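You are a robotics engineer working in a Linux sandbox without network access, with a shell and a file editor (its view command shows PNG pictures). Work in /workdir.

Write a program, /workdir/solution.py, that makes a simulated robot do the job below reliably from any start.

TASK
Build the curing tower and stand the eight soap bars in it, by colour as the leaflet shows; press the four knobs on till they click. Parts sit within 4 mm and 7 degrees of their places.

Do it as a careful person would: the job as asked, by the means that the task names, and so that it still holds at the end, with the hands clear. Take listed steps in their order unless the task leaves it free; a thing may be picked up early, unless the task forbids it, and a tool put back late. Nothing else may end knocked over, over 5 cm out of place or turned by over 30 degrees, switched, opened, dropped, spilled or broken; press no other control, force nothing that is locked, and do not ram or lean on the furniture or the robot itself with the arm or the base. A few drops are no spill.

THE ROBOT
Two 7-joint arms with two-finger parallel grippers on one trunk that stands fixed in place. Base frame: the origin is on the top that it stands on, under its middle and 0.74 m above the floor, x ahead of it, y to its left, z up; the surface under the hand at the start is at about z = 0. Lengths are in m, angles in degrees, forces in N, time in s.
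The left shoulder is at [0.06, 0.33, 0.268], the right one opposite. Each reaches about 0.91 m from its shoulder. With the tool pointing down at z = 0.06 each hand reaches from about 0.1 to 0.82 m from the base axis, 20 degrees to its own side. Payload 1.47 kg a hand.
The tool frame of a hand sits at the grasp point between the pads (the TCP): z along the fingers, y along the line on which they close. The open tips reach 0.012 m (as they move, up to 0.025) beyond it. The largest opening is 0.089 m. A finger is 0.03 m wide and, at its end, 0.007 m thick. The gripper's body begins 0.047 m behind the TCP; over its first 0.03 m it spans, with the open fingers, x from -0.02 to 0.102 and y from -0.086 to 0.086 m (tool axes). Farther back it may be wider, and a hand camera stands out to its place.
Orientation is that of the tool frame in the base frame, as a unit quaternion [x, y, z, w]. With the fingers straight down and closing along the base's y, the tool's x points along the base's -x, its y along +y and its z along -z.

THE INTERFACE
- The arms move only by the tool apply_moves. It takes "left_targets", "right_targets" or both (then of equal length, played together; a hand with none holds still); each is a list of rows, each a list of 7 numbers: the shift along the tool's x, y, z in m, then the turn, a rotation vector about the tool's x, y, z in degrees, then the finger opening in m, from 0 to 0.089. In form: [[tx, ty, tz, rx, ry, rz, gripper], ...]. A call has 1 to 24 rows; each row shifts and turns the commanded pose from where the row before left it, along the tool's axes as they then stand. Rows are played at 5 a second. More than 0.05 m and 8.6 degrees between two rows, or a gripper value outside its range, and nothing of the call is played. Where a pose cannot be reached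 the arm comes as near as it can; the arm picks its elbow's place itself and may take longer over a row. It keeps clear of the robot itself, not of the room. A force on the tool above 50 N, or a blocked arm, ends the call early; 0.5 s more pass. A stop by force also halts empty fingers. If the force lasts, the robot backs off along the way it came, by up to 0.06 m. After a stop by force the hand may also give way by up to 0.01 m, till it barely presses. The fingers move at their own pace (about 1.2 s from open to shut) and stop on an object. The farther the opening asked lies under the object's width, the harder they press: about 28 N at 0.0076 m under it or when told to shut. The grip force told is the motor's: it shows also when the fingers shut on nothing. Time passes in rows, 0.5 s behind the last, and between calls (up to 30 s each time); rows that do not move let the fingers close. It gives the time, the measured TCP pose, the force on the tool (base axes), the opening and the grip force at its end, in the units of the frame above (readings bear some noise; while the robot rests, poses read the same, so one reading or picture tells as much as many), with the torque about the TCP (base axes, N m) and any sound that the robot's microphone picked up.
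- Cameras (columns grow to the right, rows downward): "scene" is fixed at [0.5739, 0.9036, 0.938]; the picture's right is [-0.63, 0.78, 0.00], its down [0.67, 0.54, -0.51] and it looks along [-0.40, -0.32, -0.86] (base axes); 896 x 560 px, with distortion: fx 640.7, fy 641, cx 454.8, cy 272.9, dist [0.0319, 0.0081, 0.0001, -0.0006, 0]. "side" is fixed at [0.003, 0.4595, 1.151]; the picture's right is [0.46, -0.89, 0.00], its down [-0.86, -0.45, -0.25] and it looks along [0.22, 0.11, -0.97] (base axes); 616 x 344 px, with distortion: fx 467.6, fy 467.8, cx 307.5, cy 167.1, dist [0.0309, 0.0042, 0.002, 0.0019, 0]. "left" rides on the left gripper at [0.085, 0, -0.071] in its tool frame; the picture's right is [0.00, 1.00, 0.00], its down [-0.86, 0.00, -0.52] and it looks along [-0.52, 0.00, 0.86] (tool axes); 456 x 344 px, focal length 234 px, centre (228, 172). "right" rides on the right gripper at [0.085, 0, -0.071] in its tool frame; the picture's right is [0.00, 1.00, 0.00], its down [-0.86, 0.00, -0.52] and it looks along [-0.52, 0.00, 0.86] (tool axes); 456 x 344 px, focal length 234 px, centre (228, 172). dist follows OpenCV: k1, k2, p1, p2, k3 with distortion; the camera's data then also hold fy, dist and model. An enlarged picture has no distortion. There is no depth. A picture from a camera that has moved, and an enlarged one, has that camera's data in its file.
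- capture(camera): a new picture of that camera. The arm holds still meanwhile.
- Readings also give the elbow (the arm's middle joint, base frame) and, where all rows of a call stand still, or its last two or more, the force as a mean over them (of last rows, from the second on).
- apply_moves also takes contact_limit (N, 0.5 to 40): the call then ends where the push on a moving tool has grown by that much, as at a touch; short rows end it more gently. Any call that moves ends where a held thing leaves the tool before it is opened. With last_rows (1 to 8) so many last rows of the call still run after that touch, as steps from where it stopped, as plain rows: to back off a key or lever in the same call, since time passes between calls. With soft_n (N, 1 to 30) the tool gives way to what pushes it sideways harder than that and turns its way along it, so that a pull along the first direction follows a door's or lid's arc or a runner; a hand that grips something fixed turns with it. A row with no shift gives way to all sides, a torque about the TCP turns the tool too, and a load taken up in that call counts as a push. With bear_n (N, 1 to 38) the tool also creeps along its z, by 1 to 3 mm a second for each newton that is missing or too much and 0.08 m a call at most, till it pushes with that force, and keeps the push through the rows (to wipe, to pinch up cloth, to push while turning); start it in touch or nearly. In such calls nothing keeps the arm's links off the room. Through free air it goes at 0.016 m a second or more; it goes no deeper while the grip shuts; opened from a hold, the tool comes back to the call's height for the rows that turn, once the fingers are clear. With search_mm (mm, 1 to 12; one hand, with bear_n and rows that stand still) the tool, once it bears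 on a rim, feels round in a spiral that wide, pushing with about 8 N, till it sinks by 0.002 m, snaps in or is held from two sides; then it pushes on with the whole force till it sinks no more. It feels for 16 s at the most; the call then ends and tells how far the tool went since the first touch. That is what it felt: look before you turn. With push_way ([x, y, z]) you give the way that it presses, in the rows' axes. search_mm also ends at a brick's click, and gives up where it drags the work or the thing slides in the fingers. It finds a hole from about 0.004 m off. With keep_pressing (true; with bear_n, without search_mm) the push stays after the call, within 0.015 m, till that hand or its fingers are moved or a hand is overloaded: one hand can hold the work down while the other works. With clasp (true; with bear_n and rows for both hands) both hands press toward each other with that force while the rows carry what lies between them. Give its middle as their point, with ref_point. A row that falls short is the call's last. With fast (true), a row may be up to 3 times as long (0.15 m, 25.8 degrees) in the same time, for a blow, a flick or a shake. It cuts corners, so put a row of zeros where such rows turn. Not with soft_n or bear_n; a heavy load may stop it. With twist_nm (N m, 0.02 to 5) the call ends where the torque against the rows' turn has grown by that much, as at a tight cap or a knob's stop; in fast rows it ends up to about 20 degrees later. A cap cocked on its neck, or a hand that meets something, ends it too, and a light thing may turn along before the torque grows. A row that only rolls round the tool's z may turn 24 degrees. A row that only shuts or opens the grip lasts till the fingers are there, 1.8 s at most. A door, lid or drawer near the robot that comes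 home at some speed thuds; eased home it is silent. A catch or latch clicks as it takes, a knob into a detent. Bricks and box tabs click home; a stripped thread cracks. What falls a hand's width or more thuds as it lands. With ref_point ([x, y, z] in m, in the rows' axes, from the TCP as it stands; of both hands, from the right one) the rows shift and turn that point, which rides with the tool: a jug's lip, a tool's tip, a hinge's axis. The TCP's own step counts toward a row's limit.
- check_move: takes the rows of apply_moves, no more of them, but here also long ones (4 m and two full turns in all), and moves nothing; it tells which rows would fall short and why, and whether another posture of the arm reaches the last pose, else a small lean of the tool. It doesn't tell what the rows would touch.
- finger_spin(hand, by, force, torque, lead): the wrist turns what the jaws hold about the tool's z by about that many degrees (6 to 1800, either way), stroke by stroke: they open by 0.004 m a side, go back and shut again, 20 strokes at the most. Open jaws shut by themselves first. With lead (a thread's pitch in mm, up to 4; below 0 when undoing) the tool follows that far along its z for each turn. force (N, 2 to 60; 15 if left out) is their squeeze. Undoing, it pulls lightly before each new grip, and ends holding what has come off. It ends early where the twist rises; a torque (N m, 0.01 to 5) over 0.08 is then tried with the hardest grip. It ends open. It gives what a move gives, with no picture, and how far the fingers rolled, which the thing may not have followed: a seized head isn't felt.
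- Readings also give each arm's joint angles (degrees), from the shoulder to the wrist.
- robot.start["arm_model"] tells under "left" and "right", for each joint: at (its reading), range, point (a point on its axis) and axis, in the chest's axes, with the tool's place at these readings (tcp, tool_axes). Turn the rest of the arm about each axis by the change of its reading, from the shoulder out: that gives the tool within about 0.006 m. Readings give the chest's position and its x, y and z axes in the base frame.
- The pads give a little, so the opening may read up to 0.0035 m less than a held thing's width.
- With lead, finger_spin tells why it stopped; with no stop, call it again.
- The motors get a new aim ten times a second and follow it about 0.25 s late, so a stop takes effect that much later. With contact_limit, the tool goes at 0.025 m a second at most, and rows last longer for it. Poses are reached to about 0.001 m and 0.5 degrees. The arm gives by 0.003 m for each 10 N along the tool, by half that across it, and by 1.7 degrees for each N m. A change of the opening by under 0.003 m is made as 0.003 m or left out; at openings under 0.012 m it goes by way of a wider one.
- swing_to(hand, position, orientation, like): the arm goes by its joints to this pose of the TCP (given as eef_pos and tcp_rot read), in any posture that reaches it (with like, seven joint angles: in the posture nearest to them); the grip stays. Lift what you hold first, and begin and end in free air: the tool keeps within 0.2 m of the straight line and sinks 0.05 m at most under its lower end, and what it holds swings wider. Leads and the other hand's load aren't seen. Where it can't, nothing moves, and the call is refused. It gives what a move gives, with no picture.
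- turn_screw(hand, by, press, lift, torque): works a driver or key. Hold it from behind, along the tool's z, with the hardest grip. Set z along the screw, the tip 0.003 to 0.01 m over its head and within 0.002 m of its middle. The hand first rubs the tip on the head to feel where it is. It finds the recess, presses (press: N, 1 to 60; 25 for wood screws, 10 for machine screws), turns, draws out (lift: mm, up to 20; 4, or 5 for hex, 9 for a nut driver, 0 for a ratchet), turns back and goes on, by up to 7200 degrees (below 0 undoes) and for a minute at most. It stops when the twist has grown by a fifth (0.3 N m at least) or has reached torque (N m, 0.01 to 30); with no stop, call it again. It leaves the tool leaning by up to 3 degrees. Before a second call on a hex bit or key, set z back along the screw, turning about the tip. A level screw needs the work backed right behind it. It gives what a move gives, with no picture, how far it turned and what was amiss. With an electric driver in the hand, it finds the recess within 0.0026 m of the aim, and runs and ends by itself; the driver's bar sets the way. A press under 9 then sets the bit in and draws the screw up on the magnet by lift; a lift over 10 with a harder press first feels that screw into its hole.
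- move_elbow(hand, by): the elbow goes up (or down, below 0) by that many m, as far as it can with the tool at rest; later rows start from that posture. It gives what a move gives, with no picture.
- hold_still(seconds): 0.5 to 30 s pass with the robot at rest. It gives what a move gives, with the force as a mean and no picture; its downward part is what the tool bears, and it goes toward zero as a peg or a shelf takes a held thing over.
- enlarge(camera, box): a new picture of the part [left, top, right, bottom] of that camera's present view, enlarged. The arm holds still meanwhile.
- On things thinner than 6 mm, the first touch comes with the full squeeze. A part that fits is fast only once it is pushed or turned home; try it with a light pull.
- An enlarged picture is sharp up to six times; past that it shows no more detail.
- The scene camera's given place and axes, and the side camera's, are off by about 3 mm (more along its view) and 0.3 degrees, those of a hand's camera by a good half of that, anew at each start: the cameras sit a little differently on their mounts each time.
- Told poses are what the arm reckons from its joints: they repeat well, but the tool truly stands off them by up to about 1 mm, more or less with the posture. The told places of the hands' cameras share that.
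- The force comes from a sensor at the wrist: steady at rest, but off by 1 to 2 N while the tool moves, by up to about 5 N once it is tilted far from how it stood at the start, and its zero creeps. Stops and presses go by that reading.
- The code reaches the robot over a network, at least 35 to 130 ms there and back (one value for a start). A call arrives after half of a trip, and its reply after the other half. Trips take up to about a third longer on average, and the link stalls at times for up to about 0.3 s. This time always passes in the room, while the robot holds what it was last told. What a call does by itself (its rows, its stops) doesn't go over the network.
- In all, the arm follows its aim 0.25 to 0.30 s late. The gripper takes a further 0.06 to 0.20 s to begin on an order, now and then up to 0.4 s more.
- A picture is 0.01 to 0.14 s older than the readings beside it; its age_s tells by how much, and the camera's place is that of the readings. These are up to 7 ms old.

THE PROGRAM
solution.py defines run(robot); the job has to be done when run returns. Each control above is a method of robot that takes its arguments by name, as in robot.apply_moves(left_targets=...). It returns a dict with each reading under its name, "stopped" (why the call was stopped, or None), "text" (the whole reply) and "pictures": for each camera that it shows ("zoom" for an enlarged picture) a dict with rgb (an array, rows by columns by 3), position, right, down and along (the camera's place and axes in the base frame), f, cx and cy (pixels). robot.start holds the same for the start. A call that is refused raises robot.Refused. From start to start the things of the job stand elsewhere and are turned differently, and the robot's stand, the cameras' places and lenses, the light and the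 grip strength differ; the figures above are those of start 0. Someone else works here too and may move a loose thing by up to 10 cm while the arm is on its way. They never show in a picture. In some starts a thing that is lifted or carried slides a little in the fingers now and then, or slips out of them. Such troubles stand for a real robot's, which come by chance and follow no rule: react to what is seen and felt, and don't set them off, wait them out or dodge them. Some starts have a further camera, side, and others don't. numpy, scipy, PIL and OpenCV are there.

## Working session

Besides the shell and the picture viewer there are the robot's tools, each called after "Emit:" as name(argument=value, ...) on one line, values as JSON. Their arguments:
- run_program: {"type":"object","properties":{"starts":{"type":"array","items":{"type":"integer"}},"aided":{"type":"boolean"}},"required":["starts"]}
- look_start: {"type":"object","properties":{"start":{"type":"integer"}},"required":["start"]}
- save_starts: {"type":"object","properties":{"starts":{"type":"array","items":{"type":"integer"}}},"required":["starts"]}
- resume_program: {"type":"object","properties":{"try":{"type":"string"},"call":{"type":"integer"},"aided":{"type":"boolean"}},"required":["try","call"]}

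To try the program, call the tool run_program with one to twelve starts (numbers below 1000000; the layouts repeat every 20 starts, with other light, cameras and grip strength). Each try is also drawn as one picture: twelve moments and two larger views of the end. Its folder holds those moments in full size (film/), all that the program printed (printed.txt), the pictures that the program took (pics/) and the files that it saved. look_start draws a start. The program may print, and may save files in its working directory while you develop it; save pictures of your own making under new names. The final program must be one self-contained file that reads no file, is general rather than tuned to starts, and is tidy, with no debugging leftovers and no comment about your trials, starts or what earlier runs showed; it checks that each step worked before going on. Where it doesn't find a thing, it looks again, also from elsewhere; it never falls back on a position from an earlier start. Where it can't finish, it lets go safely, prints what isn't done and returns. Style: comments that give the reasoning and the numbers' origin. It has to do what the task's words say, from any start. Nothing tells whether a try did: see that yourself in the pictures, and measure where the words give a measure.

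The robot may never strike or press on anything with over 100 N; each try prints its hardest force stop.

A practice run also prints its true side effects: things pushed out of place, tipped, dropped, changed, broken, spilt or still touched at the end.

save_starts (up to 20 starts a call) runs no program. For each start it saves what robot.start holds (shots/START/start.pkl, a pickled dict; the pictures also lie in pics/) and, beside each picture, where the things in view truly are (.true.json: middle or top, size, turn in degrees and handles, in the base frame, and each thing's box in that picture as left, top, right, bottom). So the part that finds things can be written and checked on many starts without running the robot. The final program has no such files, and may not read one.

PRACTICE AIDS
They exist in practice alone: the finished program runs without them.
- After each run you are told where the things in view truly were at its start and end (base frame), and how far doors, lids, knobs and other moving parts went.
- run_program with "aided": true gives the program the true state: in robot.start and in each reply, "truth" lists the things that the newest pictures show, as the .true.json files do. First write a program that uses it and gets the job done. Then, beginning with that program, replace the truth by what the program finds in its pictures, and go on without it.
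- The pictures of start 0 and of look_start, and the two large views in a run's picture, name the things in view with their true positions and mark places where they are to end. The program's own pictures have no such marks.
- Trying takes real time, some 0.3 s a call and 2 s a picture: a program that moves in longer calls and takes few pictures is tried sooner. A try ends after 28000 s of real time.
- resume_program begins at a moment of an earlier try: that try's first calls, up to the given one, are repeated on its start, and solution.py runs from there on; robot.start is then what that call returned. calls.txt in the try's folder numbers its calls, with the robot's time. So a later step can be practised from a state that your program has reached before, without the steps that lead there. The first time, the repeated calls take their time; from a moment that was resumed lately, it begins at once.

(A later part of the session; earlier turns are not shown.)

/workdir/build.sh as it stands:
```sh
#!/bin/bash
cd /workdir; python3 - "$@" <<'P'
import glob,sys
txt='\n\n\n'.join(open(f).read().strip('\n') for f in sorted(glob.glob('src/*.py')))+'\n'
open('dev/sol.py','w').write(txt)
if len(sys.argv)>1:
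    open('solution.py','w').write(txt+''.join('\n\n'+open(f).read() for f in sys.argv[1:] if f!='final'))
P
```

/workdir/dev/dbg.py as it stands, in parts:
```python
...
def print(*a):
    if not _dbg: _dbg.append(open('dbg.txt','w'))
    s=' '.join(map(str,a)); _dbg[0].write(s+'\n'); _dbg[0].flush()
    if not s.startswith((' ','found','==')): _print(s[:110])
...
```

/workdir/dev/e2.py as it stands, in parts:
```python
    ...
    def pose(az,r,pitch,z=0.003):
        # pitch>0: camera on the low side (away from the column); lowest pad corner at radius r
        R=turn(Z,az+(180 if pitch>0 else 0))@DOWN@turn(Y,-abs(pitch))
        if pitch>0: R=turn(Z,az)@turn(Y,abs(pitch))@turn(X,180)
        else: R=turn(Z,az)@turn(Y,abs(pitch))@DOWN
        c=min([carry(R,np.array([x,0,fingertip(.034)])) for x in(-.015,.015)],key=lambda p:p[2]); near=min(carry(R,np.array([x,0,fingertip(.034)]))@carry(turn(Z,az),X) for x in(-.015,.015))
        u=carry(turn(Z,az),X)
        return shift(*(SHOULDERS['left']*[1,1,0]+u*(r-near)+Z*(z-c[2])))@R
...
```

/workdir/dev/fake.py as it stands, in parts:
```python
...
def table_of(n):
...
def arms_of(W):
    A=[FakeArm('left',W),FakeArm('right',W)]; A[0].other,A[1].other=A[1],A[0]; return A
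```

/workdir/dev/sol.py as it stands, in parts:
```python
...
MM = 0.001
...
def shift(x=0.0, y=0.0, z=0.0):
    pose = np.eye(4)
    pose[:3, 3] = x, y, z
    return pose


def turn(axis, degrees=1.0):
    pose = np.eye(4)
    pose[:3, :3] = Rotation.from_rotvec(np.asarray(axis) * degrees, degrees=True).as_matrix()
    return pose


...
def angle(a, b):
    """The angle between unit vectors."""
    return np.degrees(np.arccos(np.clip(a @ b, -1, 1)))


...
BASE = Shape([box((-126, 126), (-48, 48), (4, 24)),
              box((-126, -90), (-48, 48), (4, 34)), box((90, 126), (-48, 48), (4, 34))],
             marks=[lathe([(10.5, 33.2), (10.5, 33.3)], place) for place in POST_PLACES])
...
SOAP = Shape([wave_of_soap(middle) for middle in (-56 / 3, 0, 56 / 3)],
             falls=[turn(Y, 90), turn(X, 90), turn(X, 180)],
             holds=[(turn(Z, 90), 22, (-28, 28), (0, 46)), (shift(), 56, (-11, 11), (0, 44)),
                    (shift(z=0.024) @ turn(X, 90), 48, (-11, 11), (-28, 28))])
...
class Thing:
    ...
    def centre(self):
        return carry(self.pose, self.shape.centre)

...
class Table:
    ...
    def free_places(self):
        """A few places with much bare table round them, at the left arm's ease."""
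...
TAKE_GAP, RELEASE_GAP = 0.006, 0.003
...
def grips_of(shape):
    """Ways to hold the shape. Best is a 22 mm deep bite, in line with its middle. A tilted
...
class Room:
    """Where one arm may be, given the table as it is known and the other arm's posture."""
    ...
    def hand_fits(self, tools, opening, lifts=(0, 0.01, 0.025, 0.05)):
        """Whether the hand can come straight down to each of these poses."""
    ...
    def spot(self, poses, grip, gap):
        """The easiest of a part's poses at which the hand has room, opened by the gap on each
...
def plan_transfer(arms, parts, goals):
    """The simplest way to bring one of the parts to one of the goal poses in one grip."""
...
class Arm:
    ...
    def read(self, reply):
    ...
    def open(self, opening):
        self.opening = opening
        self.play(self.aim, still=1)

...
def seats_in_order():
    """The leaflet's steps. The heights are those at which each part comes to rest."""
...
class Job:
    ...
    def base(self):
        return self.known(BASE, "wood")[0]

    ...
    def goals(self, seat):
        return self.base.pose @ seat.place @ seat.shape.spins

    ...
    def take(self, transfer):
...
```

```bash
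cd /workdir; sed -n 1,290p src/i_job.py
```

```text
# ---------------------------------------------------------------- the job
@dataclass(eq=False)
class Seat:
    """A part's place in the base's frame, and how deep the part goes in."""
    name: str
    shape: Shape
    colour: str
    place: np.ndarray
    depth: float
    part: Thing = None
    done: bool = False


def seats_in_order():
    """The leaflet's steps. The heights are those at which each part comes to rest."""
    def bars(colours, height):
        return [Seat(f"{colour} bar", SOAP, colour, shift(u * MM, 0, height), 0.007)
                for colour, u in zip(colours, (-66, -24, 24, 66))]

    def corners(name, shape, colour, height, depth):
        return [Seat(name, shape, colour, shift(u * MM, v * MM, height), depth)
                for u, v in POST_PLACES]

    return [*bars(("purple", "green", "green", "purple"), 0.017),
            *corners("post", POST, "brown", 0.012, 0.022),
            Seat("shelf", SHELF, "wood", shift(z=0.104), 0.028),
            *corners("knob", KNOB, "white", 0.120, 0.012),
            *bars(("yellow", "pink", "pink", "yellow"), 0.113)]


# The first views: for each, the point in the middle and the way that runs down the picture.
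SURVEY = {"right": [(0.12, 0.12, -150), (0.14, -0.08, -160)],
          "left": [(0.28, 0.42, -160), (0.28, 0.18, 155), (0.2, 0.64, -120), (0.03, 0.56, -75)]}
SEARCH = lattice((0.0, 0.19, 0.38), np.arange(-0.15, 0.85, 0.16), [0.0])
TRIES = 12
# The shut fingertips on a knob's top: flat, or else tilted, with their lower corner on it.
PRESSES = [Grip(shift(z=0.023) @ turn(Y, 180 + tilt) @ shift(0.013 * np.sign(tilt), 0, -fingertip(0)), 0)
           for tilt in (0, 10, -10, 20, -20, 30, -30)]


def look_lift(part, grip):
    """How far the hand rises from a grip until the tips are well over the part."""
    tips = carry(part.pose @ grip.tool, hand_skin(round(grip.width / MM))[1])[:, 2].min()
    return max(carry(part.pose, part.shape.corners)[:, 2].max() + 0.025, 0.07) - tips


class Job:
    def __init__(self, robot):
        self.table = Table()
        self.arms = left, right = [Arm(robot, side, self.table) for side in ("left", "right")]
        left.other, right.other = right, left
        self.seats, self.first_views, self.working = seats_in_order(), [], left
        self.refusal, self.mishaps, self.tower_is_sure = robot.Refused, 0, False

    # ------------------------------------------------------------ knowing where things are
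    def known(self, shape, colour):
        return [part for part in self.table.parts if (part.shape, part.colour) == (shape, colour)]

    @property
    def base(self):
        return self.known(BASE, "wood")[0]

    def loose(self, parts):
        fixed = [seat.part for seat in self.seats] + [arm.load for arm in self.arms]
        return [part for part in parts if part.shape is not BASE and part not in fixed]

    def missing(self):
        """How many parts of each kind are unaccounted for. The shelf is looked for before the
        base, as it is told from the base by its handle."""
        kinds = Counter([(SHELF, "wood"), (BASE, "wood")]
                        + [(seat.shape, seat.colour) for seat in self.seats if seat.shape is not SHELF])
        return kinds - Counter((part.shape, part.colour) for part in self.table.parts)

    def take_stock(self, views, fallen, least_score):
        for (shape, colour), count in self.missing().items():
            rests = shape.rests if fallen else shape.rests[:1]
            if shape is POST:
                rests = [IN_RACK] + (rests if fallen else [])
            self.table.find(shape, colour, views, rests, count, least_score)
        self.table.find_rack()
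        self.table.find_clutter(self.first_views)

    def survey(self):
        for arm in self.arms:
            # Up over all that may stand on the table, then back from the wall.
            arm.rise(max(0.36 - arm.tool[2, 3], 0))
            arm.move(shift(min(0.47 - arm.tool[0, 3], 0)) @ arm.aim)
        views = []
        for arm in reversed(self.arms):
            for x, y, bearing in SURVEY[arm.side]:
                views.append(arm.look_from(camera_poses((x, y, 0), 0.43, bearing + span(10, 10)))
                             or arm.look_from(camera_poses((x, y, 0), 0.43, span(170, 20))))
            if arm.side == "right":
                arm.park()
        self.first_views = [view for view in views if view]
        if not self.table.find_leaflet(self.first_views):
            views = [arm.look_from(camera_poses((0.42, y, 0), 0.45, span(170, 20))) for y in (0.2, 0.6)]
            self.table.find_leaflet(self.first_views + [view for view in views if view])
        self.table.find_edge(self.first_views)
        self.take_stock(self.first_views, False, FAINT)
        self.hunt(lambda: not self.missing(), len(SEARCH))

    def hunt(self, is_done, most_looks):
        """Looks about, from where something was last lost outwards, until it has what it needs.
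        Each look is from another side, and a find has to fit the last two or three."""
        near, views = np.clip(self.table.lost_at, SEARCH.min(0), SEARCH.max(0)), []
        bearing = self.working.random.uniform(0, 360)
        targets = [near] * 3 + sorted(SEARCH, key=lambda point: norm(point - near))
        for count, target in enumerate(targets[:most_looks]):
            if is_done():
                break
            bearing += 120
            for spread, arm in itertools.product((40, 170), self.arms):
                arm.other.park()
                if arm.opening < OPEN:
                    arm.open(OPEN)
                view = arm.look_from(camera_poses(target, 0.33, bearing + span(spread, 20), (12, 28)))
                if view:
                    views = views[-2:] + [view]
                    self.review(view, target, 0.2)
                    self.table.find_clutter([view], unseen=True)
                    break
            if len(views) > 1:
                self.take_stock(views, True, FAINT if count == 2 else CLEAR)
        return is_done()

    def review(self, view, middle, radius):
        """Brings the loose parts near a point up to date, and forgets those that are gone.
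        Gives those."""
        gone = []
        for part in self.loose(self.table.parts):
            matcher = Matcher(part, [view], self.table.others(part))
            distance = norm((part.centre - middle)[:2])
            if distance > radius or matcher.times_in_view(part.pose) < 0.5:
                continue
            searches = [(0.008, 8), (0.025, 30)] if distance < MM else [(0.008, 8)]
            pose, score = matcher.follow(part.pose, UPRIGHT, (1.5, 1.5, 0.2, 0.1, 0.1, 3), searches)
            print(f"  review {part.colour} {distance:.2f} share {matcher.times_in_view(part.pose):.2f} score {score:.2f} moved {((pose - part.pose)[:2, 3] / MM).round(1)}") #DEBUG
            if score < (FAINT if distance < MM else TRACE):
                print(f"  LOST {part.colour} {part.centre.round(3)} {score:.2f}") #DEBUG
                self.table.lose(part)
                gone.append(part)
            elif distance < MM or score > matcher.scores(part.pose)[0] + 0.3:
                part.pose = pose
        return gone

    def sight_load(self, arm, view):
        """Measures how the part sits in the hand. It may have slid down between the pads, and
        turned about them if it was knocked; the less of that explains the picture, the better.
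        Its colour is weak in the hand's shade, so edges of any kind count as well. Tells
        whether it was made out."""
        part, closing = arm.load, arm.tool[:3, 1]
        part.pose = arm.tool @ inv(arm.grip.tool)
        down, pads = unit(closing * closing[2] - Z), carry(arm.tool, 0.012 * Z)
        axes = np.array([down, np.cross(closing, down), closing])
        by_edges, by_colour = [Matcher(Thing(part.shape, colour, part.pose), [view], self.table.others(part))
                               for colour in ("any", part.colour)]
        found = []
        for swing in (0, 8, -8, 16, -16, 24, -24):
            if found and not arm.knocks and max(score for score, _ in found) > 0.8:
                break
            # Less than 2 mm up or down is not to be told from this camera's place.
            for slide in np.arange(-0.004 * bool(arm.knocks), 0.017, 0.004).round(3):
                guess = shift(*slide * down) @ about(pads, turn(closing, swing)) @ part.pose
                spread = 1.5 if slide or swing else 0.1, 0.7, 0.2, 0.1, 0.1, 1 + abs(swing) / 4
                pose = by_edges.fit(guess, axes, spread, 0.002)
                doubt = 0.03 * bool(slide) + 10 * abs(slide) + 0.03 * abs(swing) ** 0.7
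                found.append((by_edges.scores(pose)[0] + by_colour.scores(pose)[0] - doubt, pose))
        score, pose = max(found, key=lambda entry: entry[0])
        print(f"  load score {score:.2f} shift {(axes @ (carry(pose, part.shape.centre) - part.centre) / MM).round(1)} turn {(axes @ turn_of(pose @ inv(part.pose)))[2].round(1)}") #DEBUG
        part.pose, arm.grip = pose, Grip(inv(pose) @ arm.tool, arm.grip.width)
        return score > CLEAR

    def tower_matcher(self, views):
        seated = [seat.part for seat in self.seats if seat.part]
        return Matcher(self.base, views, self.table.others(self.base), seated)

    def put_tower(self, pose):
        motion = pose @ inv(self.base.pose)
        for part in [self.base] + [seat.part for seat in self.seats if seat.part]:
            part.pose = motion @ part.pose

    def sight_tower(self, view):
        """Measures the place of the base, with all that is seated on it. A close view shows
        too little of it to move it far; that is left to views from on high."""
        matcher, spread = self.tower_matcher([view]), (2, 2, 0.5, 0.05, 0.05, 0.7)
        pose, score = matcher.follow(self.base.pose, UPRIGHT, spread, [(0.008, 3)])
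        print(f"  tower score {score:.2f} shift {((pose - self.base.pose)[:3, 3] / MM).round(1)} turn {turn_of(pose @ inv(self.base.pose))[2]:.2f}") #DEBUG
        if not self.tower_is_sure and score < 0.75:
            if score < FAINT or matcher.locate([pose], UPRIGHT, RESTING, 0.1, 30)[1] > score + 0.15:
                self.find_tower()
                raise Mishap("the tower had to be looked at from on high")
        if score > SHOWN:
            self.put_tower(pose)

    def find_tower(self):
        """Looks for the base as far off as someone may have moved it."""
        views = [self.working.look_from(camera_poses(self.base.centre, 0.42, bearing + span(80, 20),
                                                     (12, 28), above=20)) for bearing in (90, -90)]
        matcher = self.tower_matcher([view for view in views if view])
        pose, score = matcher.follow(self.base.pose, UPRIGHT, RESTING, [])
        for offset in lattice(span(0.08, 0.08), span(0.08, 0.08)):
            other, its_score = matcher.locate([shift(*offset) @ self.base.pose], UPRIGHT, RESTING, 0.045, 45)
            if its_score > score + 0.05:
                pose, score = other, its_score
        print(f"  FIND TOWER score {score:.2f} shift {((pose - self.base.pose)[:3, 3] / MM).round(1)} turn {turn_of(pose @ inv(self.base.pose))[2]:.2f}") #DEBUG
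        if score < FAINT:
            raise Mishap("the tower is not to be seen")
        self.put_tower(pose)
        self.tower_is_sure = True

    def goals(self, seat):
        return self.base.pose @ seat.place @ seat.shape.spins

    # ------------------------------------------------------------ handling
    def check_room(self, arm, tool, opening):
        if not Room(arm, care=0.3).hand_fits(tool[None], opening)[0]:
            raise Mishap("seen from close by, there is no room for the hand")

    def take(self, transfer):
        arm, part, grip = transfer.arm, transfer.part, transfer.grip
        print(f"  take {arm.side} at {part.centre.round(3)} width {grip.width} tool {(grip.tool[:3, 3] / MM).round()} tilt {angle((transfer.take.pose @ grip.tool)[:3, 2], -Z):.0f}") #DEBUG
        arm.other.park()
        arm.open(grip.width + 2 * TAKE_GAP)
        arm.travel(transfer.take.joints)
        part.pose = transfer.take.pose
        above = shift(z=look_lift(part, grip))
        arm.lower(above @ part.pose @ grip.tool)
        gone = self.review(arm.look(), part.centre, 0.15)
        if part in gone:
            self.table.mistaken.append(part.centre)
        if gone:
            raise Mishap("a part is not where it was seen")
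        tool = part.pose @ grip.tool
        self.check_room(arm, tool, arm.opening)
        arm.move(above @ tool)
        if arm.feel(tool) > 0.003:
            raise arm.failure("the fingers met something on the way down")
        arm.open(0)
        if abs(arm.width - grip.width) > 0.004:
            self.table.lose(part)
            raise Mishap(f"the fingers shut to {arm.width / MM:.0f} mm")
        self.working, arm.load, arm.grip, arm.knocks = arm, part, grip, 0
        arm.rise(above[2, 3])

    def carry_over(self, arm, choices):
        """Carries the held part to over the first of these sets of poses that it can be put
        in. Gives the pose chosen, or None."""
        room, spare = Room(arm, care=0.8), shift(z=0.002)
        for poses in choices:
            spot = room.spot(spare @ poses, arm.grip, RELEASE_GAP)
            if spot:
                arm.travel(spot.joints)
                return inv(spare) @ spot.pose
        return None

    def let_go(self, arm):
        part, arm.load = arm.load, None
        arm.open(arm.grip.width + 2 * RELEASE_GAP)
        arm.rise(look_lift(part, arm.grip))

    def insert(self, arm, seat):
        """Puts the held part into its seat. Tells whether the grip allowed that."""
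        pose = self.carry_over(arm, [self.goals(seat)])
        if pose is None:
            return False
        base, part = self.base, arm.load
        place = inv(base.pose) @ pose
        # One look from on high, and one from just over the seat, in which the camera's errors
        # are alike for the part and the tower.
        for _ in range(2):
            view = arm.look()
            if not self.sight_load(arm, view):
                arm.knocks += 1
                raise Mishap("the part does not sit in the hand as it should")
            self.sight_tower(view)
            tool = base.pose @ place @ arm.grip.tool
            self.check_room(arm, shift(z=0.002) @ tool, arm.grip.width + 2 * RELEASE_GAP)
            arm.move(shift(z=arm.tool[2, 3] - tool[2, 3]) @ tool)
            arm.lower(shift(z=seat.depth + 0.014) @ tool)
        # A knob's catch holds it 3 mm high. Any part stands higher still on its seat's rim.
        home = tool[2, 3] + 0.003 * (seat.shape is KNOB)
        arm.feel(shift(z=-0.008) @ tool)
        print(f"  touch at {((arm.tool - tool)[:3, 3] / MM).round(1)}") #DEBUG
        if arm.tool[2, 3] > home + 0.0015:
            # Friction in the seat's chamfer may have stopped it, which a plain push overcomes.
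            arm.press(7, 1)
            print(f"  PUSH to {((arm.tool - tool)[:3, 3] / MM).round(1)}") #DEBUG
        if arm.tool[2, 3] > home + 0.0015:
            # If the seat is felt all round, some height is allowed for a slide that was not seen.
```

```bash
cd /workdir; sed -n 291,560p src/i_job.py; cat dev/dbg.py; cat dev/scn1.py; cat dev/ed.py; cat dev/anom.sh
```

```text
            is_in = "sank" in arm.press(6, 2, search_mm=5)
            print(f"  SEARCH {is_in} to {((arm.tool - tool)[:3, 3] / MM).round(1)}") #DEBUG
            if arm.tool[2, 3] > home + 0.003 + 0.25 * seat.depth * is_in:
                arm.knocks += 1
                arm.rise(seat.depth + 0.015)
                raise Mishap("the part did not go in")
        seat.part, part.pose = part, base.pose @ place
        self.let_go(arm)
        return True

    def click_home(self, seat):
        """Presses with the shut fingertips, as a knob slides in the grip at about the 13 N
        that its catch takes."""
        if any("snap" in arm.sounds for arm in self.arms):
            return
        over = shift(z=0.008) @ seat.part.pose @ KNOB.spins
        for grip, arm in itertools.product(PRESSES, self.arms):
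            spot = Room(arm).spot(over, grip, 0)
            if spot:
                break
        else:
            raise Mishap("the fingertips cannot get at the knob")
        arm.other.park()
        arm.open(0)
        arm.travel(spot.joints)
        tool = spot.pose @ grip.tool
        arm.lower(tool)
        arm.feel(shift(z=-0.012) @ tool)
        print(f"  knob top at {((arm.tool - tool)[:3, 3] / MM + (0, 0, 8)).round(1)} tilt {angle(tool[:3, 2], -Z):.0f}") #DEBUG
        for force in (20, 28, 36):
            if "snap" not in arm.sounds:
                arm.press(force, 8)
                print(f"  pressed {force} {((arm.tool - tool)[:3, 3] / MM + (0, 0, 8)).round(1)}") #DEBUG
        arm.rise(0.04)
        if "snap" not in arm.sounds:
            arm.open(OPEN / 2)
            self.working = arm
            self.check_seated(seat)
            raise Mishap("the knob did not click")

    def seat_views(self, part):
        """Views of a seated part, one after another. A bar's lean shows only from its broad
        side, best over the bars before it."""
        arm = self.working
        if part.shape is not SOAP:
            yield arm.look()
        ahead = np.degrees(np.arctan2(*self.base.pose[1::-1, 0]))
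        for bearing in (0, 180, 90):
            view = arm.look_from(camera_poses(part.centre, 0.16 + part.shape.radius,
                                              ahead + bearing + span(30, 15), (25, 40), above=12))
            if view:
                yield view

    def check_seated(self, seat):
        """Looks whether the part sits within 3 mm and 5 degrees. If a first view leaves doubt,
        more are taken; if they agree that it does not, the part counts as loose again."""
        part, views = seat.part, []
        for view in self.seat_views(part):
            self.sight_tower(view)
            views.append(view)
            matcher = Matcher(part, views, self.table.others(part))
            pose, score = matcher.follow(part.pose, part.pose[:3, [1, 2, 0]].T,
                                         (2, 1.5, 1, 1, 1, 3), ((0.01, 20),))
            off = inv(part.pose) @ pose
            askew = norm(carry(off, part.shape.centre) - part.shape.centre) > 0.003 or norm(turn_of(off)) > 5
            print(f"  seated score {matcher.scores(part.pose)[0]:.2f} {score:.2f} off {((carry(off, part.shape.centre) - part.shape.centre) / MM).round(1)} {turn_of(off).round(1)}") #DEBUG
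            if score > FAINT and not askew:
                return
        if score < SHOWN:
            seat.part = None
            self.table.lose(part)
            raise Mishap("the part is not in its seat")
        if askew and score > matcher.scores(part.pose)[0] + 0.18:
            seat.part, part.pose = None, pose
            raise Mishap("the part sits askew")

    def spread_out(self, rest, shape):
        """For each free place, a set of poses in which a part could be set down in this way.
        One that lies is laid across the arm's reach, so that the hand can lean to either end."""
        for place in self.table.free_places():
            yaws = range(0, 360, 30)
            if abs(rest[2, 2]) < 0.5:
                yaws = np.degrees(np.arctan2(*(place - SHOULDERS["left"])[1::-1])
                                  - np.arctan2(*rest[1::-1, 2])) + (60, 90, 120, -60, -90, -120)
            yield np.array([shift(*place) @ turn(Z, yaw) @ shape.grounded(rest) @ turn(Z, spin)
                            for yaw in yaws for spin in (0, 180)])

    def resting_poses(self, part, least_upright=-2.0):
        """Sets of poses in which the part could be set down on bare table, upright first."""
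        rests = part.shape.rests
        if part.shape is KNOB:
            # It is too low for the fingers to turn it a full quarter, but from 25 degrees it
            # rocks onto its foot by itself.
            rests = [rests[0], turn(Y, 25), *rests[1:]]
        for rest in rests:
            if rest[2, 2] > least_upright:
                yield from self.spread_out(rest, part.shape)

    def set_down(self, arm, choices):
        part = arm.load
        # As a last resort the part goes down as it hangs, until it or the hand meets the table.
        gap = (carry(part.pose, part.shape.corners)[:, 2].min() + 0.003
               - carry(arm.tool, hand_skin(round(arm.width / MM))[1])[:, 2].min())
        as_it_hangs = (shift(z=max(gap, 0)) @ poses[::2] for poses in self.spread_out(part.pose, part.shape))
        pose = self.carry_over(arm, itertools.chain(choices, as_it_hangs))
        if pose is None:
            raise Mishap("there is no way to set the part down")
        self.sight_load(arm, arm.look())
        arm.lower(shift(z=0.02) @ pose @ arm.grip.tool)
        arm.feel(shift(z=-0.005) @ pose @ arm.grip.tool)
        self.let_go(arm)
        part.pose = part.shape.settled(pose)
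        if arm.knocks:
            self.table.lose(part)
            raise Mishap("the part was set down, to be looked at and taken anew")
        if self.review(arm.look(), part.centre, 0.12):
            raise Mishap("the part did not stay where it was set down")

    def move_aside(self, part):
        """Sets a part on bare table, as upright as one grip can bring it."""
        for poses in self.resting_poses(part, part.pose[2, 2] - 0.5):
            transfer = plan_transfer(self.arms, [part], poses)
            if transfer:
                self.take(transfer)
                self.set_down(transfer.arm, [poses])
                return True
        return False

    # ------------------------------------------------------------ the steps
    def free_knobs(self):
        """Moves aside those knobs that the hand could not get at once the tower stands."""
        base = self.base
        seat = next(seat for seat in self.seats if seat.shape is KNOB)
        for knob in self.loose(self.known(KNOB, "white")):
            if crowd_of([base]).distance(knob.centre, 0.2) < 0.15 and knob in self.table.parts:
                self.table.fixtures.append(Thing(TOWER, "wood", base.pose))
                in_reach = plan_transfer(self.arms, [knob], shift(z=0.1) @ self.goals(seat))
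                self.table.fixtures.pop()
                if not in_reach:
                    self.move_aside(knob)

    def in_the_way(self, seat):
        """The loose parts that lie in or on the seat."""
        room = Crowd([(solid, shift(z=lift) @ self.goals(seat)[0])
                      for solid in seat.shape.solids for lift in (0, 0.02)])
        return [part for part in self.loose(self.table.parts)
                if room.distance(carry(part.pose, part.shape.skin)).min() < 0.002]

    def fill(self, seat):
        """One try at a seat, from whatever state the last one left."""
        def at_hand():
            return self.known(BASE, "wood") and self.loose(self.known(seat.shape, seat.colour))

        arm = next((arm for arm in self.arms if arm.load), None)
        if arm is None:
            if not self.hunt(at_hand, len(SEARCH) + 3):
                self.table.mistaken = []
                raise Mishap("the part is not to be found")
            # Whatever has fallen onto the tower goes first.
            tower = crowd_of([Thing(TOWER, "wood", self.base.pose)])
            strays = [part for part in self.loose(self.table.parts) if tower.distance(part.centre) < 0.005]
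            for parts in (self.in_the_way(seat), strays, at_hand()):
                usable = [part for part in parts if part in at_hand()]
                transfer = usable and plan_transfer(self.arms, usable, self.goals(seat))
                if transfer:
                    break
                if any(self.move_aside(part) for part in parts):
                    return
            else:
                raise Mishap("the hand cannot get at the part")
            self.take(transfer)
            arm = transfer.arm
        suits = (arm.load.shape, arm.load.colour) == (seat.shape, seat.colour)
        if not (suits and arm.knocks < 2 and not self.in_the_way(seat) and self.insert(arm, seat)):
            self.set_down(arm, self.resting_poses(arm.load))

    def work_on(self, seat):
        if not seat.part:
            self.fill(seat)
        if seat.part:
            (self.click_home if seat.shape is KNOB else self.check_seated)(seat)
            seat.done = True

    def recover(self):
        """Frees an empty hand, and looks for what has gone astray."""
        for arm in self.arms:
            if not arm.load and arm.opening < arm.width + MM < 0.08:
                arm.open(arm.width + 2 * RELEASE_GAP)
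            if not arm.load and arm.tool[2, 3] < 0.2:
                arm.rise(0.06)
        if self.first_views and not any(arm.load for arm in self.arms):
            self.hunt(lambda: not self.missing(), 6)

    def attempt(self, name, step):
        try:
            step()
        except (Mishap, self.refusal) as mishap:
            print(f"{name}: {mishap}")
            self.mishaps += 1
            with suppress(Mishap, self.refusal):
                self.recover()

    def complete(self, seats):
        """Fills the seats in their order. Tells whether all are done."""
        for seat in seats:
            print(f"== {seat.name} {seat.place[:2, 3]}") #DEBUG
            for arm in self.arms:
                arm.sounds, arm.shunned, arm.barred = "", [], []
            self.tower_is_sure = False
            for _ in range(TRIES):
                if not seat.done:
                    self.attempt(seat.name, lambda: self.work_on(seat))
            if not seat.done:
                return False
        return True

    def build(self):
        for _ in range(3):
            if not self.first_views:
                self.attempt("survey", self.survey)
        for shape, step in itertools.groupby(self.seats, lambda seat: seat.shape):
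            if shape in (POST, SHELF):
                self.attempt("knob", self.free_knobs)
            self.mishaps = 0
            if not self.complete(step):
                return
            if self.mishaps and shape in (SOAP, POST):
                # Whatever went wrong may have disturbed the parts that stand open on this deck.
                done = [seat for seat in self.seats if seat.done]
                deck = list(itertools.takewhile(lambda seat: seat.shape in (SOAP, POST), done[::-1]))[::-1]
                for seat in deck:
                    seat.done = False
                if not self.complete(deck):
                    return

    def finish(self):
        for arm in self.arms:
            with suppress(Mishap, self.refusal):
                if arm.load:
                    self.set_down(arm, self.resting_poses(arm.load))
            with suppress(Mishap, self.refusal):
                if arm.load:
                    # With no way to a free place, it goes straight down onto what is there.
                    arm.feel(shift(z=-arm.tool[2, 3]) @ arm.aim)
                    self.let_go(arm)
            with suppress(Mishap, self.refusal):
                arm.park()
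        not_done = [seat.name for seat in self.seats if not seat.done]
        print("Not done: " + ", ".join(not_done) if not_done else "The tower is complete.")


def run(robot):
    job = Job(robot)
    job.build()
    job.finish()
import pickle as _pk, time as _tm
_look=Arm.look; _n=[0]
def _lk(self):
    v=_look(self); _n[0]+=1
    nm={BASE:'BASE',SHELF:'SHELF',POST:'POST',KNOB:'KNOB',SOAP:'SOAP',RACK:'RACK',LEAFLET:'LEAFLET',COLUMN:'COLUMN',MAST:'MAST'}
    _pk.dump(dict(pic=self.pic,tool=self.tool,mount=self.mount,grey=self.grey,width=self.width,valid=v.valid>0,joints=self.joints,other=self.other.joints,no_go=[s.corners for s in self.table.no_go],top=self.table.top,to_clutter=self.table.to_clutter.astype(np.float16),grip=self.grip and (self.grip.tool,self.grip.width),side=self.side,truth=self.truth,
        parts=[(nm[t.shape],t.colour,t.pose,t is self.load) for t in self.table.others()]),open(f'v{_n[0]:03d}.pkl','wb'))
    x=''
    if self.load and self.truth:
        c=carry(self.tool@inv(self.grip.tool),self.load.shape.centre)+.011*Z*(self.load.shape is SHELF); o=min(self.truth,key=lambda o:norm(o['centre']-c)); y=self.tool[:3,1]; d=unit(y*y[2]-Z)
        if norm(o['centre']-c)<.03: x=f" TRUE {(np.array([d,np.cross(y,d),y])@(o['centre']-c)/MM).round(1)} tilt {o['tilt']}"
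    print(f'  [v{_n[0]} t={self.time:.0f} cpu={_tm.process_time():.0f}]'+x); return v
Arm.look=_lk
_run=run
class _R:
    def __init__(s,r): s.r=r; s.start=r.start; s.Refused=r.Refused; s.log=open('log.txt','w')
    def __getattr__(s,k):
        def f(**kw):
            d=getattr(s.r,k)(**kw)
            s.log.write(f"{k} { {a:(b if 'targets' not in a else (len(b),np.round(np.sum(b,0)[:6],4).tolist(),b[-1][6])) for a,b in kw.items()} }\n    {d['text'][:600]!r} {d.get('stopped')} {d['text'][d['text'].find('first touch'):][:50]!r}\n"); s.log.flush()
            if 'time_s' in d: Arm.time=d['time_s']
            if k=='capture': Arm.pic=d['pictures'][kw['camera']]; Arm.truth=d.get('truth')
            if d.get('heard'): print('    heard',d['heard'],k)
            if d.get('stopped') and 'contact_limit' not in kw and 'search_mm' not in kw: print('    stopped',k,d['stopped'])
            return d
        return f
_print=print; _dbg=[]
def print(*a):
    if not _dbg: _dbg.append(open('dbg.txt','w'))
    s=' '.join(map(str,a)); _dbg[0].write(s+'\n'); _dbg[0].flush()
    if not s.startswith((' ','found','==')): _print(s[:110])
def run(robot):
    _run(_R(robot)); print(f'time {Arm.time:.0f} looks {_n[0]} cpu {_tm.process_time():.0f}')
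def _build(self):
    self.attempt('survey',self.survey)
    self.seats=[s for s in self.seats if s.shape is POST][:1]+[s for s in self.seats if s.shape is KNOB][:1]
    self.missing=lambda: Counter({(KNOB,'white'):4})-Counter((p.shape,p.colour) for p in self.table.parts)
    knob=max(self.known(KNOB,'white'),key=lambda k:k.centre[0] if k.centre[0]<.41 else 0)
    for want in (0,-1):
        for poses in self.spread_out(turn(Y,70) if want==0 else turn(X,180),KNOB):
            if 1:
                t=plan_transfer(self.arms,[knob],poses)
                if t:
                    def go(): self.take(t); self.set_down(t.arm,[poses])
                    self.attempt('flip',go); break
        print('flipped',want,knob.centre.round(3),knob in self.table.parts)
        a=self.arms[0]; a.open(OPEN)
        for b,d in ((0,.33),(120,.33),(240,.33),(150,.16)): a.look_from(camera_poses(knob.centre,d,b+span(60,20),(10,25)))
        p=self.arms[0].robot.enlarge(camera='left',box=[190,143,266,200])
Job.build=_build
def sub(f,a,b,c=1):
    f=f if '/' in f else __import__('glob').glob(f'src/{f}_*')[0]
    s=open(f).read(); assert s.count(a)>=1,(f,a); open(f,'w').write(s.replace(a,b) if c==0 else s.replace(a,b,c))
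def between(f,a,b,new):
    f=f if '/' in f else __import__('glob').glob(f'src/{f}_*')[0]
    s=open(f).read(); i=s.index(a); j=s.index(b,i+1) if b else len(s); open(f,'w').write(s[:i]+new+s[j:])
#!/bin/bash
# anomalies of a run: searches, misses, mishaps, odd scores
for d in runs/$1*; do echo "## $(basename $d) snaps $(grep -c 'heard.*snap' $d/dbg.txt)"; awk '
/^==/ {seat=$2; next}
/\[v[0-9]+ / {match($0,/v[0-9]+/); v=substr($0,RSTART,RLENGTH); if (match($0,/TRUE.*/)) t=substr($0,RSTART+5,RLENGTH); next}
/load score/ {l=$3; if ($3<0.9) printf "%s %s load %s; ",seat,v,$3; next}
/tower score/ {if ($3<0.5) printf "%s %s tower %s; ",seat,v,$3; next}
/touch at/ {touch=$NF; next}
/SEARCH/ {printf "%s %s [%s S%s %s (true %s); ",seat,v,touch,substr($2,1,1),substr($0,index($0,"[")),t; next}
/MISS.*-1[01]\.|MISS.* -9\./ {next}
/MISS|REFUSED|LOST|FIND|stopped|thud|DROP/ {printf "%s %s %s; ",seat,v,substr($0,1,60); next}
/^found/ {if (seat) printf "%s %s; ",v,$0; next}
/^[a-zA-Z]/ {printf "\n%s %s\n",v,substr($0,1,70)}' $d/dbg.txt | sed 's/  */ /g; s/\[ /[/g; s/ \]/]/g; s/ tilt 0//g' | grep -v '^$\|complete\| time ' | cut -c1-${2:-900}; done
```

```bash
cd /workdir; cat dev/t14.py; cat dev/fake.py; cat dev/t27.py; ./build.sh dev/dbg.py; export OMP_NUM_THREADS=1; time python3 dev/t14.py 26 2>&1 | tail -30
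```

```text
exec(open('dev/fake.py').read())
for n in map(int,sys.argv[1:]):
    W=table_of(n); A=arms_of(W); base=[t for t in W.parts if t.shape is BASE][0]; seated=[]; line=f'{n}:'; T0=time.time()
    for seat in seats_in_order():
        parts=[p for p in W.parts if p.shape is seat.shape and p.colour==seat.colour and p not in seated]
        if not parts: line+=f' {seat.name[:2]}-none'; continue
        t0=time.time(); goals=base.pose@seat.place@seat.shape.spins; tr=plan_transfer(A,parts,goals); dt=time.time()-t0
        note=''
        if tr is None: part=parts[0]; note=f'FAIL{[tuple(p.pose[:2,3].round(3).tolist()) for p in parts]}->{goals[0,:2,3].round(3).tolist()}'
        else:
            part=tr.part; a=tr.arm; a.other.joints=PARKED[a.other.side]; tl=angle((tr.put.pose@tr.grip.tool)[:3,2],-Z)
            note+=('R' if a.side=='right' else '')+(f't{tl:.0f}' if tl>1 else '')+('L' if tr.grip.width>.05 else '')
            st=max(strain(tr.take.joints),strain(tr.put.joints)); note+=f's{st:.1f}' if st>1.5 else ''
            t0=time.time()
            for spot,w,ld in((tr.take,tr.grip.width+.012,None),(tr.put,tr.grip.width,part)):
                a.width=w; a.load=ld; a.grip=tr.grip; r=Room(a,a.other.joints).route(spot.joints)
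                note+='!noroute' if r is None else f'v{len(r)-2}' if len(r)>2 else ''
                a.joints=spot.joints
            a.load=None; d2=time.time()-t0; note+=f'[r{d2:.0f}s]' if d2>3 else ''
        note+=f'[{dt:.0f}s]' if dt>3 else ''
        if note: line+=f' {seat.name[:2]}:{note}'
        part.pose=goals[0]; seated.append(part)
    print(line,f'| {time.time()-T0:.0f}s asked {A[0].asked+A[1].asked}',flush=True)
exec(open('dev/vz.py').read())
import time,pickle,os
def table_of(n):
    f=f'dev/tab{n}.pkl'; W=Table()
    if not os.path.exists(f):
        V=survey(n); W.find_leaflet(V); W.find_edge(V); T=truth_things(truth(n))
        W.parts=[t for t in T]
        W.find(KNOB,'white',V,[np.eye(4)],4-sum(t.shape is KNOB for t in T),.44)
        W.find_rack(); W.find_clutter(V)
        nm={BASE:'BASE',SHELF:'SHELF',POST:'POST',KNOB:'KNOB',SOAP:'SOAP'}
        pickle.dump((W.fixtures[3].pose,[s.corners for s in W.no_go],W.top,W.to_clutter,[(nm[t.shape],t.colour,t.pose) for t in W.parts]),open(f,'wb'))
        W=Table()
    lp,ng,W.top,W.to_clutter,P=pickle.load(open(f,'rb')); W.parts=[Thing(globals()[a],b,c) for a,b,c in P]
    W.fixtures.append(Thing(LEAFLET,'white',lp))
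    W.find_rack(); W.no_go=[Solid(c/MM) for c in ng]
    return W
class FakeArm:
    def __init__(s,side,table): s.side=side; s.table=table; s.load=s.grip=None; s.joints=PARKED[side].copy(); s.width=OPEN; s.random=np.random.default_rng(0); s.asked=0; s.shunned=[]; s.barred=[]
    def can_reach(s,*a): s.asked+=1; return True
def arms_of(W):
    A=[FakeArm('left',W),FakeArm('right',W)]; A[0].other,A[1].other=A[1],A[0]; return A
__name__='x'
exec(open('dev/sv.py').read()); exec(open('dev/fake.py').read())
def state(r,n):
    v=lv(r,n); d=v.d; W=Table(); W.fixtures=[t for t in v.things if t.shape in (COLUMN,MAST,LEAFLET,RACK)]; W.parts=[t for t in v.things if t not in W.fixtures]
    W.rack=next((t for t in W.fixtures if t.shape is RACK),None)
    W.top=d['top']; W.to_clutter=np.float32(d['to_clutter']); W.no_go=[Solid(c/MM) for c in d['no_go']]
    A=arms_of(W); a=A[d['side']=='right']; a.joints=d['joints']; a.other.joints=d['other']; a.width=d['width']; a.tool=d['tool']; a.load=v.load
    if d['grip']: a.grip=Grip(*d['grip'])
    return v,W,a
26: pu:t15 gr:t15 gr:t15 pu:FAIL[(0.076, 0.425)]->[0.206, 0.232] po:t8[6s] po:t8 sh:s1.6 kn:t8[4s] kn:t23[7s] pi:L | 36s asked 0
real	0m38.583s
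user	0m35.099s
sys	0m0.776s
```

```bash
cd /workdir; ls runs | tail -50 | tr '\n' ' '; ls -d runs/*start46*; for d in runs/*start46*; do grep -n "take\|MISS\|==" $d/dbg.txt | head -14; done; cat dev/e5.py | head -60
```

```text
008_start33 008_start34 008_start35 008_start36 008_start37 008_start38 008_start39 009_start0 010_start0 011_start0 012_start0 013_start0 014_start0 015_start0 016_start0 017_start0 017_start21 017_start22 017_start23 018_start41 018_start42 018_start43 018_start44 019_start41 020_start41 021_start41 021_start43 021_start44 021_start45 021_start46 021_start47 022_start45 023_start43 023_start44 023_start45 023_start47 023_start48 023_start49 024_start50 024_start51 024_start52 024_start53 024_start54 025_start55 025_start56 025_start57 025_start58 025_start59 026_start58 027_start58 runs/021_start46
25:== purple bar [-0.066  0.   ]
26:  take left at [0.366 0.552 0.023] width 0.022 tool [ 0.  7. 51.] tilt 15
44:== green bar [-0.024  0.   ]
45:  take left at [0.379 0.459 0.024] width 0.022 tool [ 0.  7. 51.] tilt 15
59:== green bar [0.024 0.   ]
60:  take left at [0.063 0.61  0.024] width 0.022 tool [-0. -7. 51.] tilt 15
73:  take left at [0.053 0.618 0.023] width 0.022 tool [-0. -7. 51.] tilt 15
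94:  take left at [0.207 0.322 0.04 ] width 0.022 tool [-0. -9. 58.] tilt 13
115:  take left at [0.208 0.321 0.04 ] width 0.022 tool [-0. -6. 61.] tilt 14
126:  MISS [-1.3  0.3 -1.9]
136:== purple bar [0.066 0.   ]
137:  take left at [0.077 0.425 0.023] width 0.056 tool [-11.   0.  41.] tilt 30
150:== post [-0.108 -0.031]
151:  take left at [0.21  0.104 0.066] width 0.02 tool [ 0.  0. 94.] tilt 0
def run(robot):
    T=Table(); a=Arm(robot,'left',T); a.opening=0.0; t0=a.tool.copy()
    for n in (1,2,3,4,5,8,14):
        print(n,robot.check_move(left_targets=[[-.0261/n,0,-.0629/n,0,0,0,0.0]]*n)['text'][:200])
    for n in (4,):
        r=robot.apply_moves(left_targets=[[-.0261/n,0,-.0629/n,0,0,0,0.0]]*n); print(r['left_eef_pos'],r['left_joint angles'],[l for l in r['text'].split('\n') if 'reach' in l])
    a.read(r); a.aim=a.tool
    for out in (0,.003,.01,.02):
        g=shift(out,-.3*out,.045)@a.tool; D=inv(a.tool)@g
        print(out,robot.check_move(left_targets=[[*map(float,D[:3,3]/3),0,0,0,0.0]]*3)['text'][:300])
```

```bash
cd /workdir; export OMP_NUM_THREADS=1; cat > dev/t30.py <<'E'
exec(open('dev/fake.py').read())
import sol
W=table_of(26); A=arms_of(W); base=[t for t in W.parts if t.shape is BASE][0]
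part=min(W.parts,key=lambda p:norm(p.centre[:2]-(0.076,.425))); seat=seats_in_order()[3]; goals=base.pose@seat.place@seat.shape.spins
print(part.pose.round(3))
for w in (18,14,10,6,0):
    sol.WIDER_MM=w
    t0=time.time(); tr=plan_transfer(A,[part],goals)
    print(w, tr and (tr.arm.side,tr.grip.width,(tr.grip.tool[:3,3]/MM).round(),angle((tr.take.pose@tr.grip.tool)[:3,2],-Z).round(),tr.take.joints.round()),time.time()-t0)
    t0=time.time()
    place=next(W.free_places()); poses=np.array([shift(*place)@turn(Z,y) for y in range(0,360,30)])
    tr=plan_transfer(A,[part],poses)
    print('   aside', tr and (tr.arm.side,tr.grip.width,(tr.grip.tool[:3,3]/MM).round(),angle((tr.take.pose@tr.grip.tool)[:3,2],-Z).round(),tr.take.joints.round()),time.time()-t0)
E
python3 dev/t30.py
```

```text
[[ 0.1   0.99  0.    0.08]
 [-0.99  0.1   0.    0.42]
 [ 0.    0.    1.    0.  ]
 [ 0.    0.    0.    1.  ]]
18 None 4.508816242218018
   aside None 12.400881052017212
14 None 1.4480667114257812
   aside None 11.834656000137329
10 ('left', 0.022, array([ 0., 43., 48.]), np.float64(60.0), array([ 56.,  36., -71., 156.,  14.,  73., 144.])) 1.758162260055542
   aside None 13.069304943084717
6 ('left', 0.022, array([ 0., 27., 50.]), np.float64(45.0), array([-79., -20.,  55., 170.,  -2.,  63., 156.])) 0.8988258838653564
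   aside None 14.804813623428345
0 ('left', 0.022, array([ 0., 27., 50.]), np.float64(45.0), array([-79., -20.,  55., 170.,  -2.,  63., 156.])) 0.8095993995666504
   aside None 15.039063930511475
```

```bash
cd /workdir; export OMP_NUM_THREADS=1; cat > dev/t30.py <<'E'
exec(open('dev/fake.py').read())
import sol
W=table_of(26); A=arms_of(W); base=[t for t in W.parts if t.shape is BASE][0]
part=min(W.parts,key=lambda p:norm(p.centre[:2]-(0.076,.425))); seat=seats_in_order()[3]; goals=base.pose@seat.place@seat.shape.spins
print([p.round(3) for p in W.free_places()])
G=grips_of(SOAP); T=np.array([g.tool for g in G])
for w in (18,10,0):
  sol.WIDER_MM=w
  for arm in A:
    R=Room(arm); starts=part.pose@SOAP.spins; ok=[]
    for g in G:
        f=R.hand_fits(starts@g.tool,g.width+.012)
        if f.any():
            s=R.spot(starts,g,TAKE_GAP); ok.append((g.width,int(angle((starts[f][0]@g.tool)[:3,2],-Z).round()),s is not None))
    print(w,arm.side,Counter(ok))
E
python3 dev/t30.py
```

```text
[array([0.14, 0.04, 0.  ]), array([ 0.07, -0.14,  0.  ]), array([0.03, 0.52, 0.  ])]
18 left Counter({(0.056, 30, True): 28, (0.056, 45, True): 23, (0.056, 60, True): 18, (0.056, 15, False): 5})
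18 right Counter({(0.056, 30, False): 28, (0.056, 45, False): 23, (0.056, 60, False): 18, (0.056, 15, False): 5})
10 left Counter({(0.056, 30, True): 27, (0.056, 45, True): 23, (0.056, 60, True): 18, (0.056, 15, False): 5, (0.022, 60, True): 3})
10 right Counter({(0.056, 30, False): 27, (0.056, 45, False): 23, (0.056, 60, False): 18, (0.056, 15, False): 5, (0.022, 60, False): 3})
0 left Counter({(0.056, 30, True): 26, (0.056, 45, True): 23, (0.022, 45, True): 18, (0.056, 60, True): 18, (0.022, 60, True): 15, (0.056, 15, False): 5, (0.022, 30, True): 1})
0 right Counter({(0.056, 30, False): 26, (0.056, 45, False): 23, (0.022, 45, False): 18, (0.056, 60, False): 18, (0.022, 60, False): 15, (0.056, 15, False): 5, (0.022, 30, False): 1})
```

View /workdir/shots/6/pics/000_scene.png

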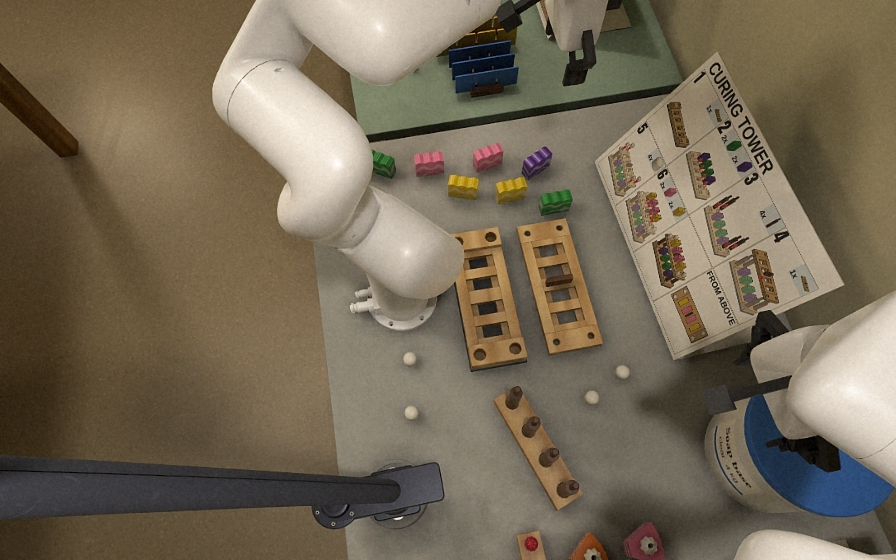

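```bash
cd /workdir; export OMP_NUM_THREADS=1; cat > dev/t30.py <<'E'
exec(open('dev/fake.py').read())
import sol
W=table_of(26); A=arms_of(W); base=[t for t in W.parts if t.shape is BASE][0]
part=min(W.parts,key=lambda p:norm(p.centre[:2]-(0.076,.425))); seat=seats_in_order()[3]; goals=base.pose@seat.place@seat.shape.spins
for place in W.free_places():
    t0=time.time()
    poses=np.array([shift(*place)@turn(Z,y) for y in range(0,360,30)])
    tr=plan_transfer(A,[part],poses)
    print(place.round(2),'aside', tr and (tr.arm.side,tr.grip.width,(tr.grip.tool[:3,3]/MM).round(),angle((tr.take.pose@tr.grip.tool)[:3,2],-Z).round(),tr.take.joints.round()),time.time()-t0)
G=grips_of(SOAP); R=Room(A[0]); starts=part.pose@SOAP.spins
c=Counter()
for g in G:
    if g.width>.05 and R.hand_fits(starts@g.tool,g.width+.012).any():
        f=R.hand_fits(goals@g.tool,g.width+.006); c[int(angle((goals[0]@g.tool)[:3,2],-Z).round()),f.any(),R.spot(goals,g,RELEASE_GAP) is not None]+=1
print(c)
E
python3 dev/t30.py
```

```text
[0.14 0.04 0.  ] aside None 15.593295812606812
[ 0.07 -0.14  0.  ] aside ('left', 0.056, array([-11.,   0.,  41.]), np.float64(30.0), array([-89., -23.,   0., 175.,   4.,  58.,   4.])) 1.401857614517212
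[0.03 0.52 0.  ] aside ('left', 0.056, array([-11.,   0.,  41.]), np.float64(30.0), array([-89., -23.,   0., 175.,   4.,  58.,   4.])) 0.7403860092163086
Counter({(30, np.True_, False): 27, (45, np.False_, False): 23, (60, np.False_, False): 18, (15, np.True_, False): 5, (30, np.False_, False): 1})
```

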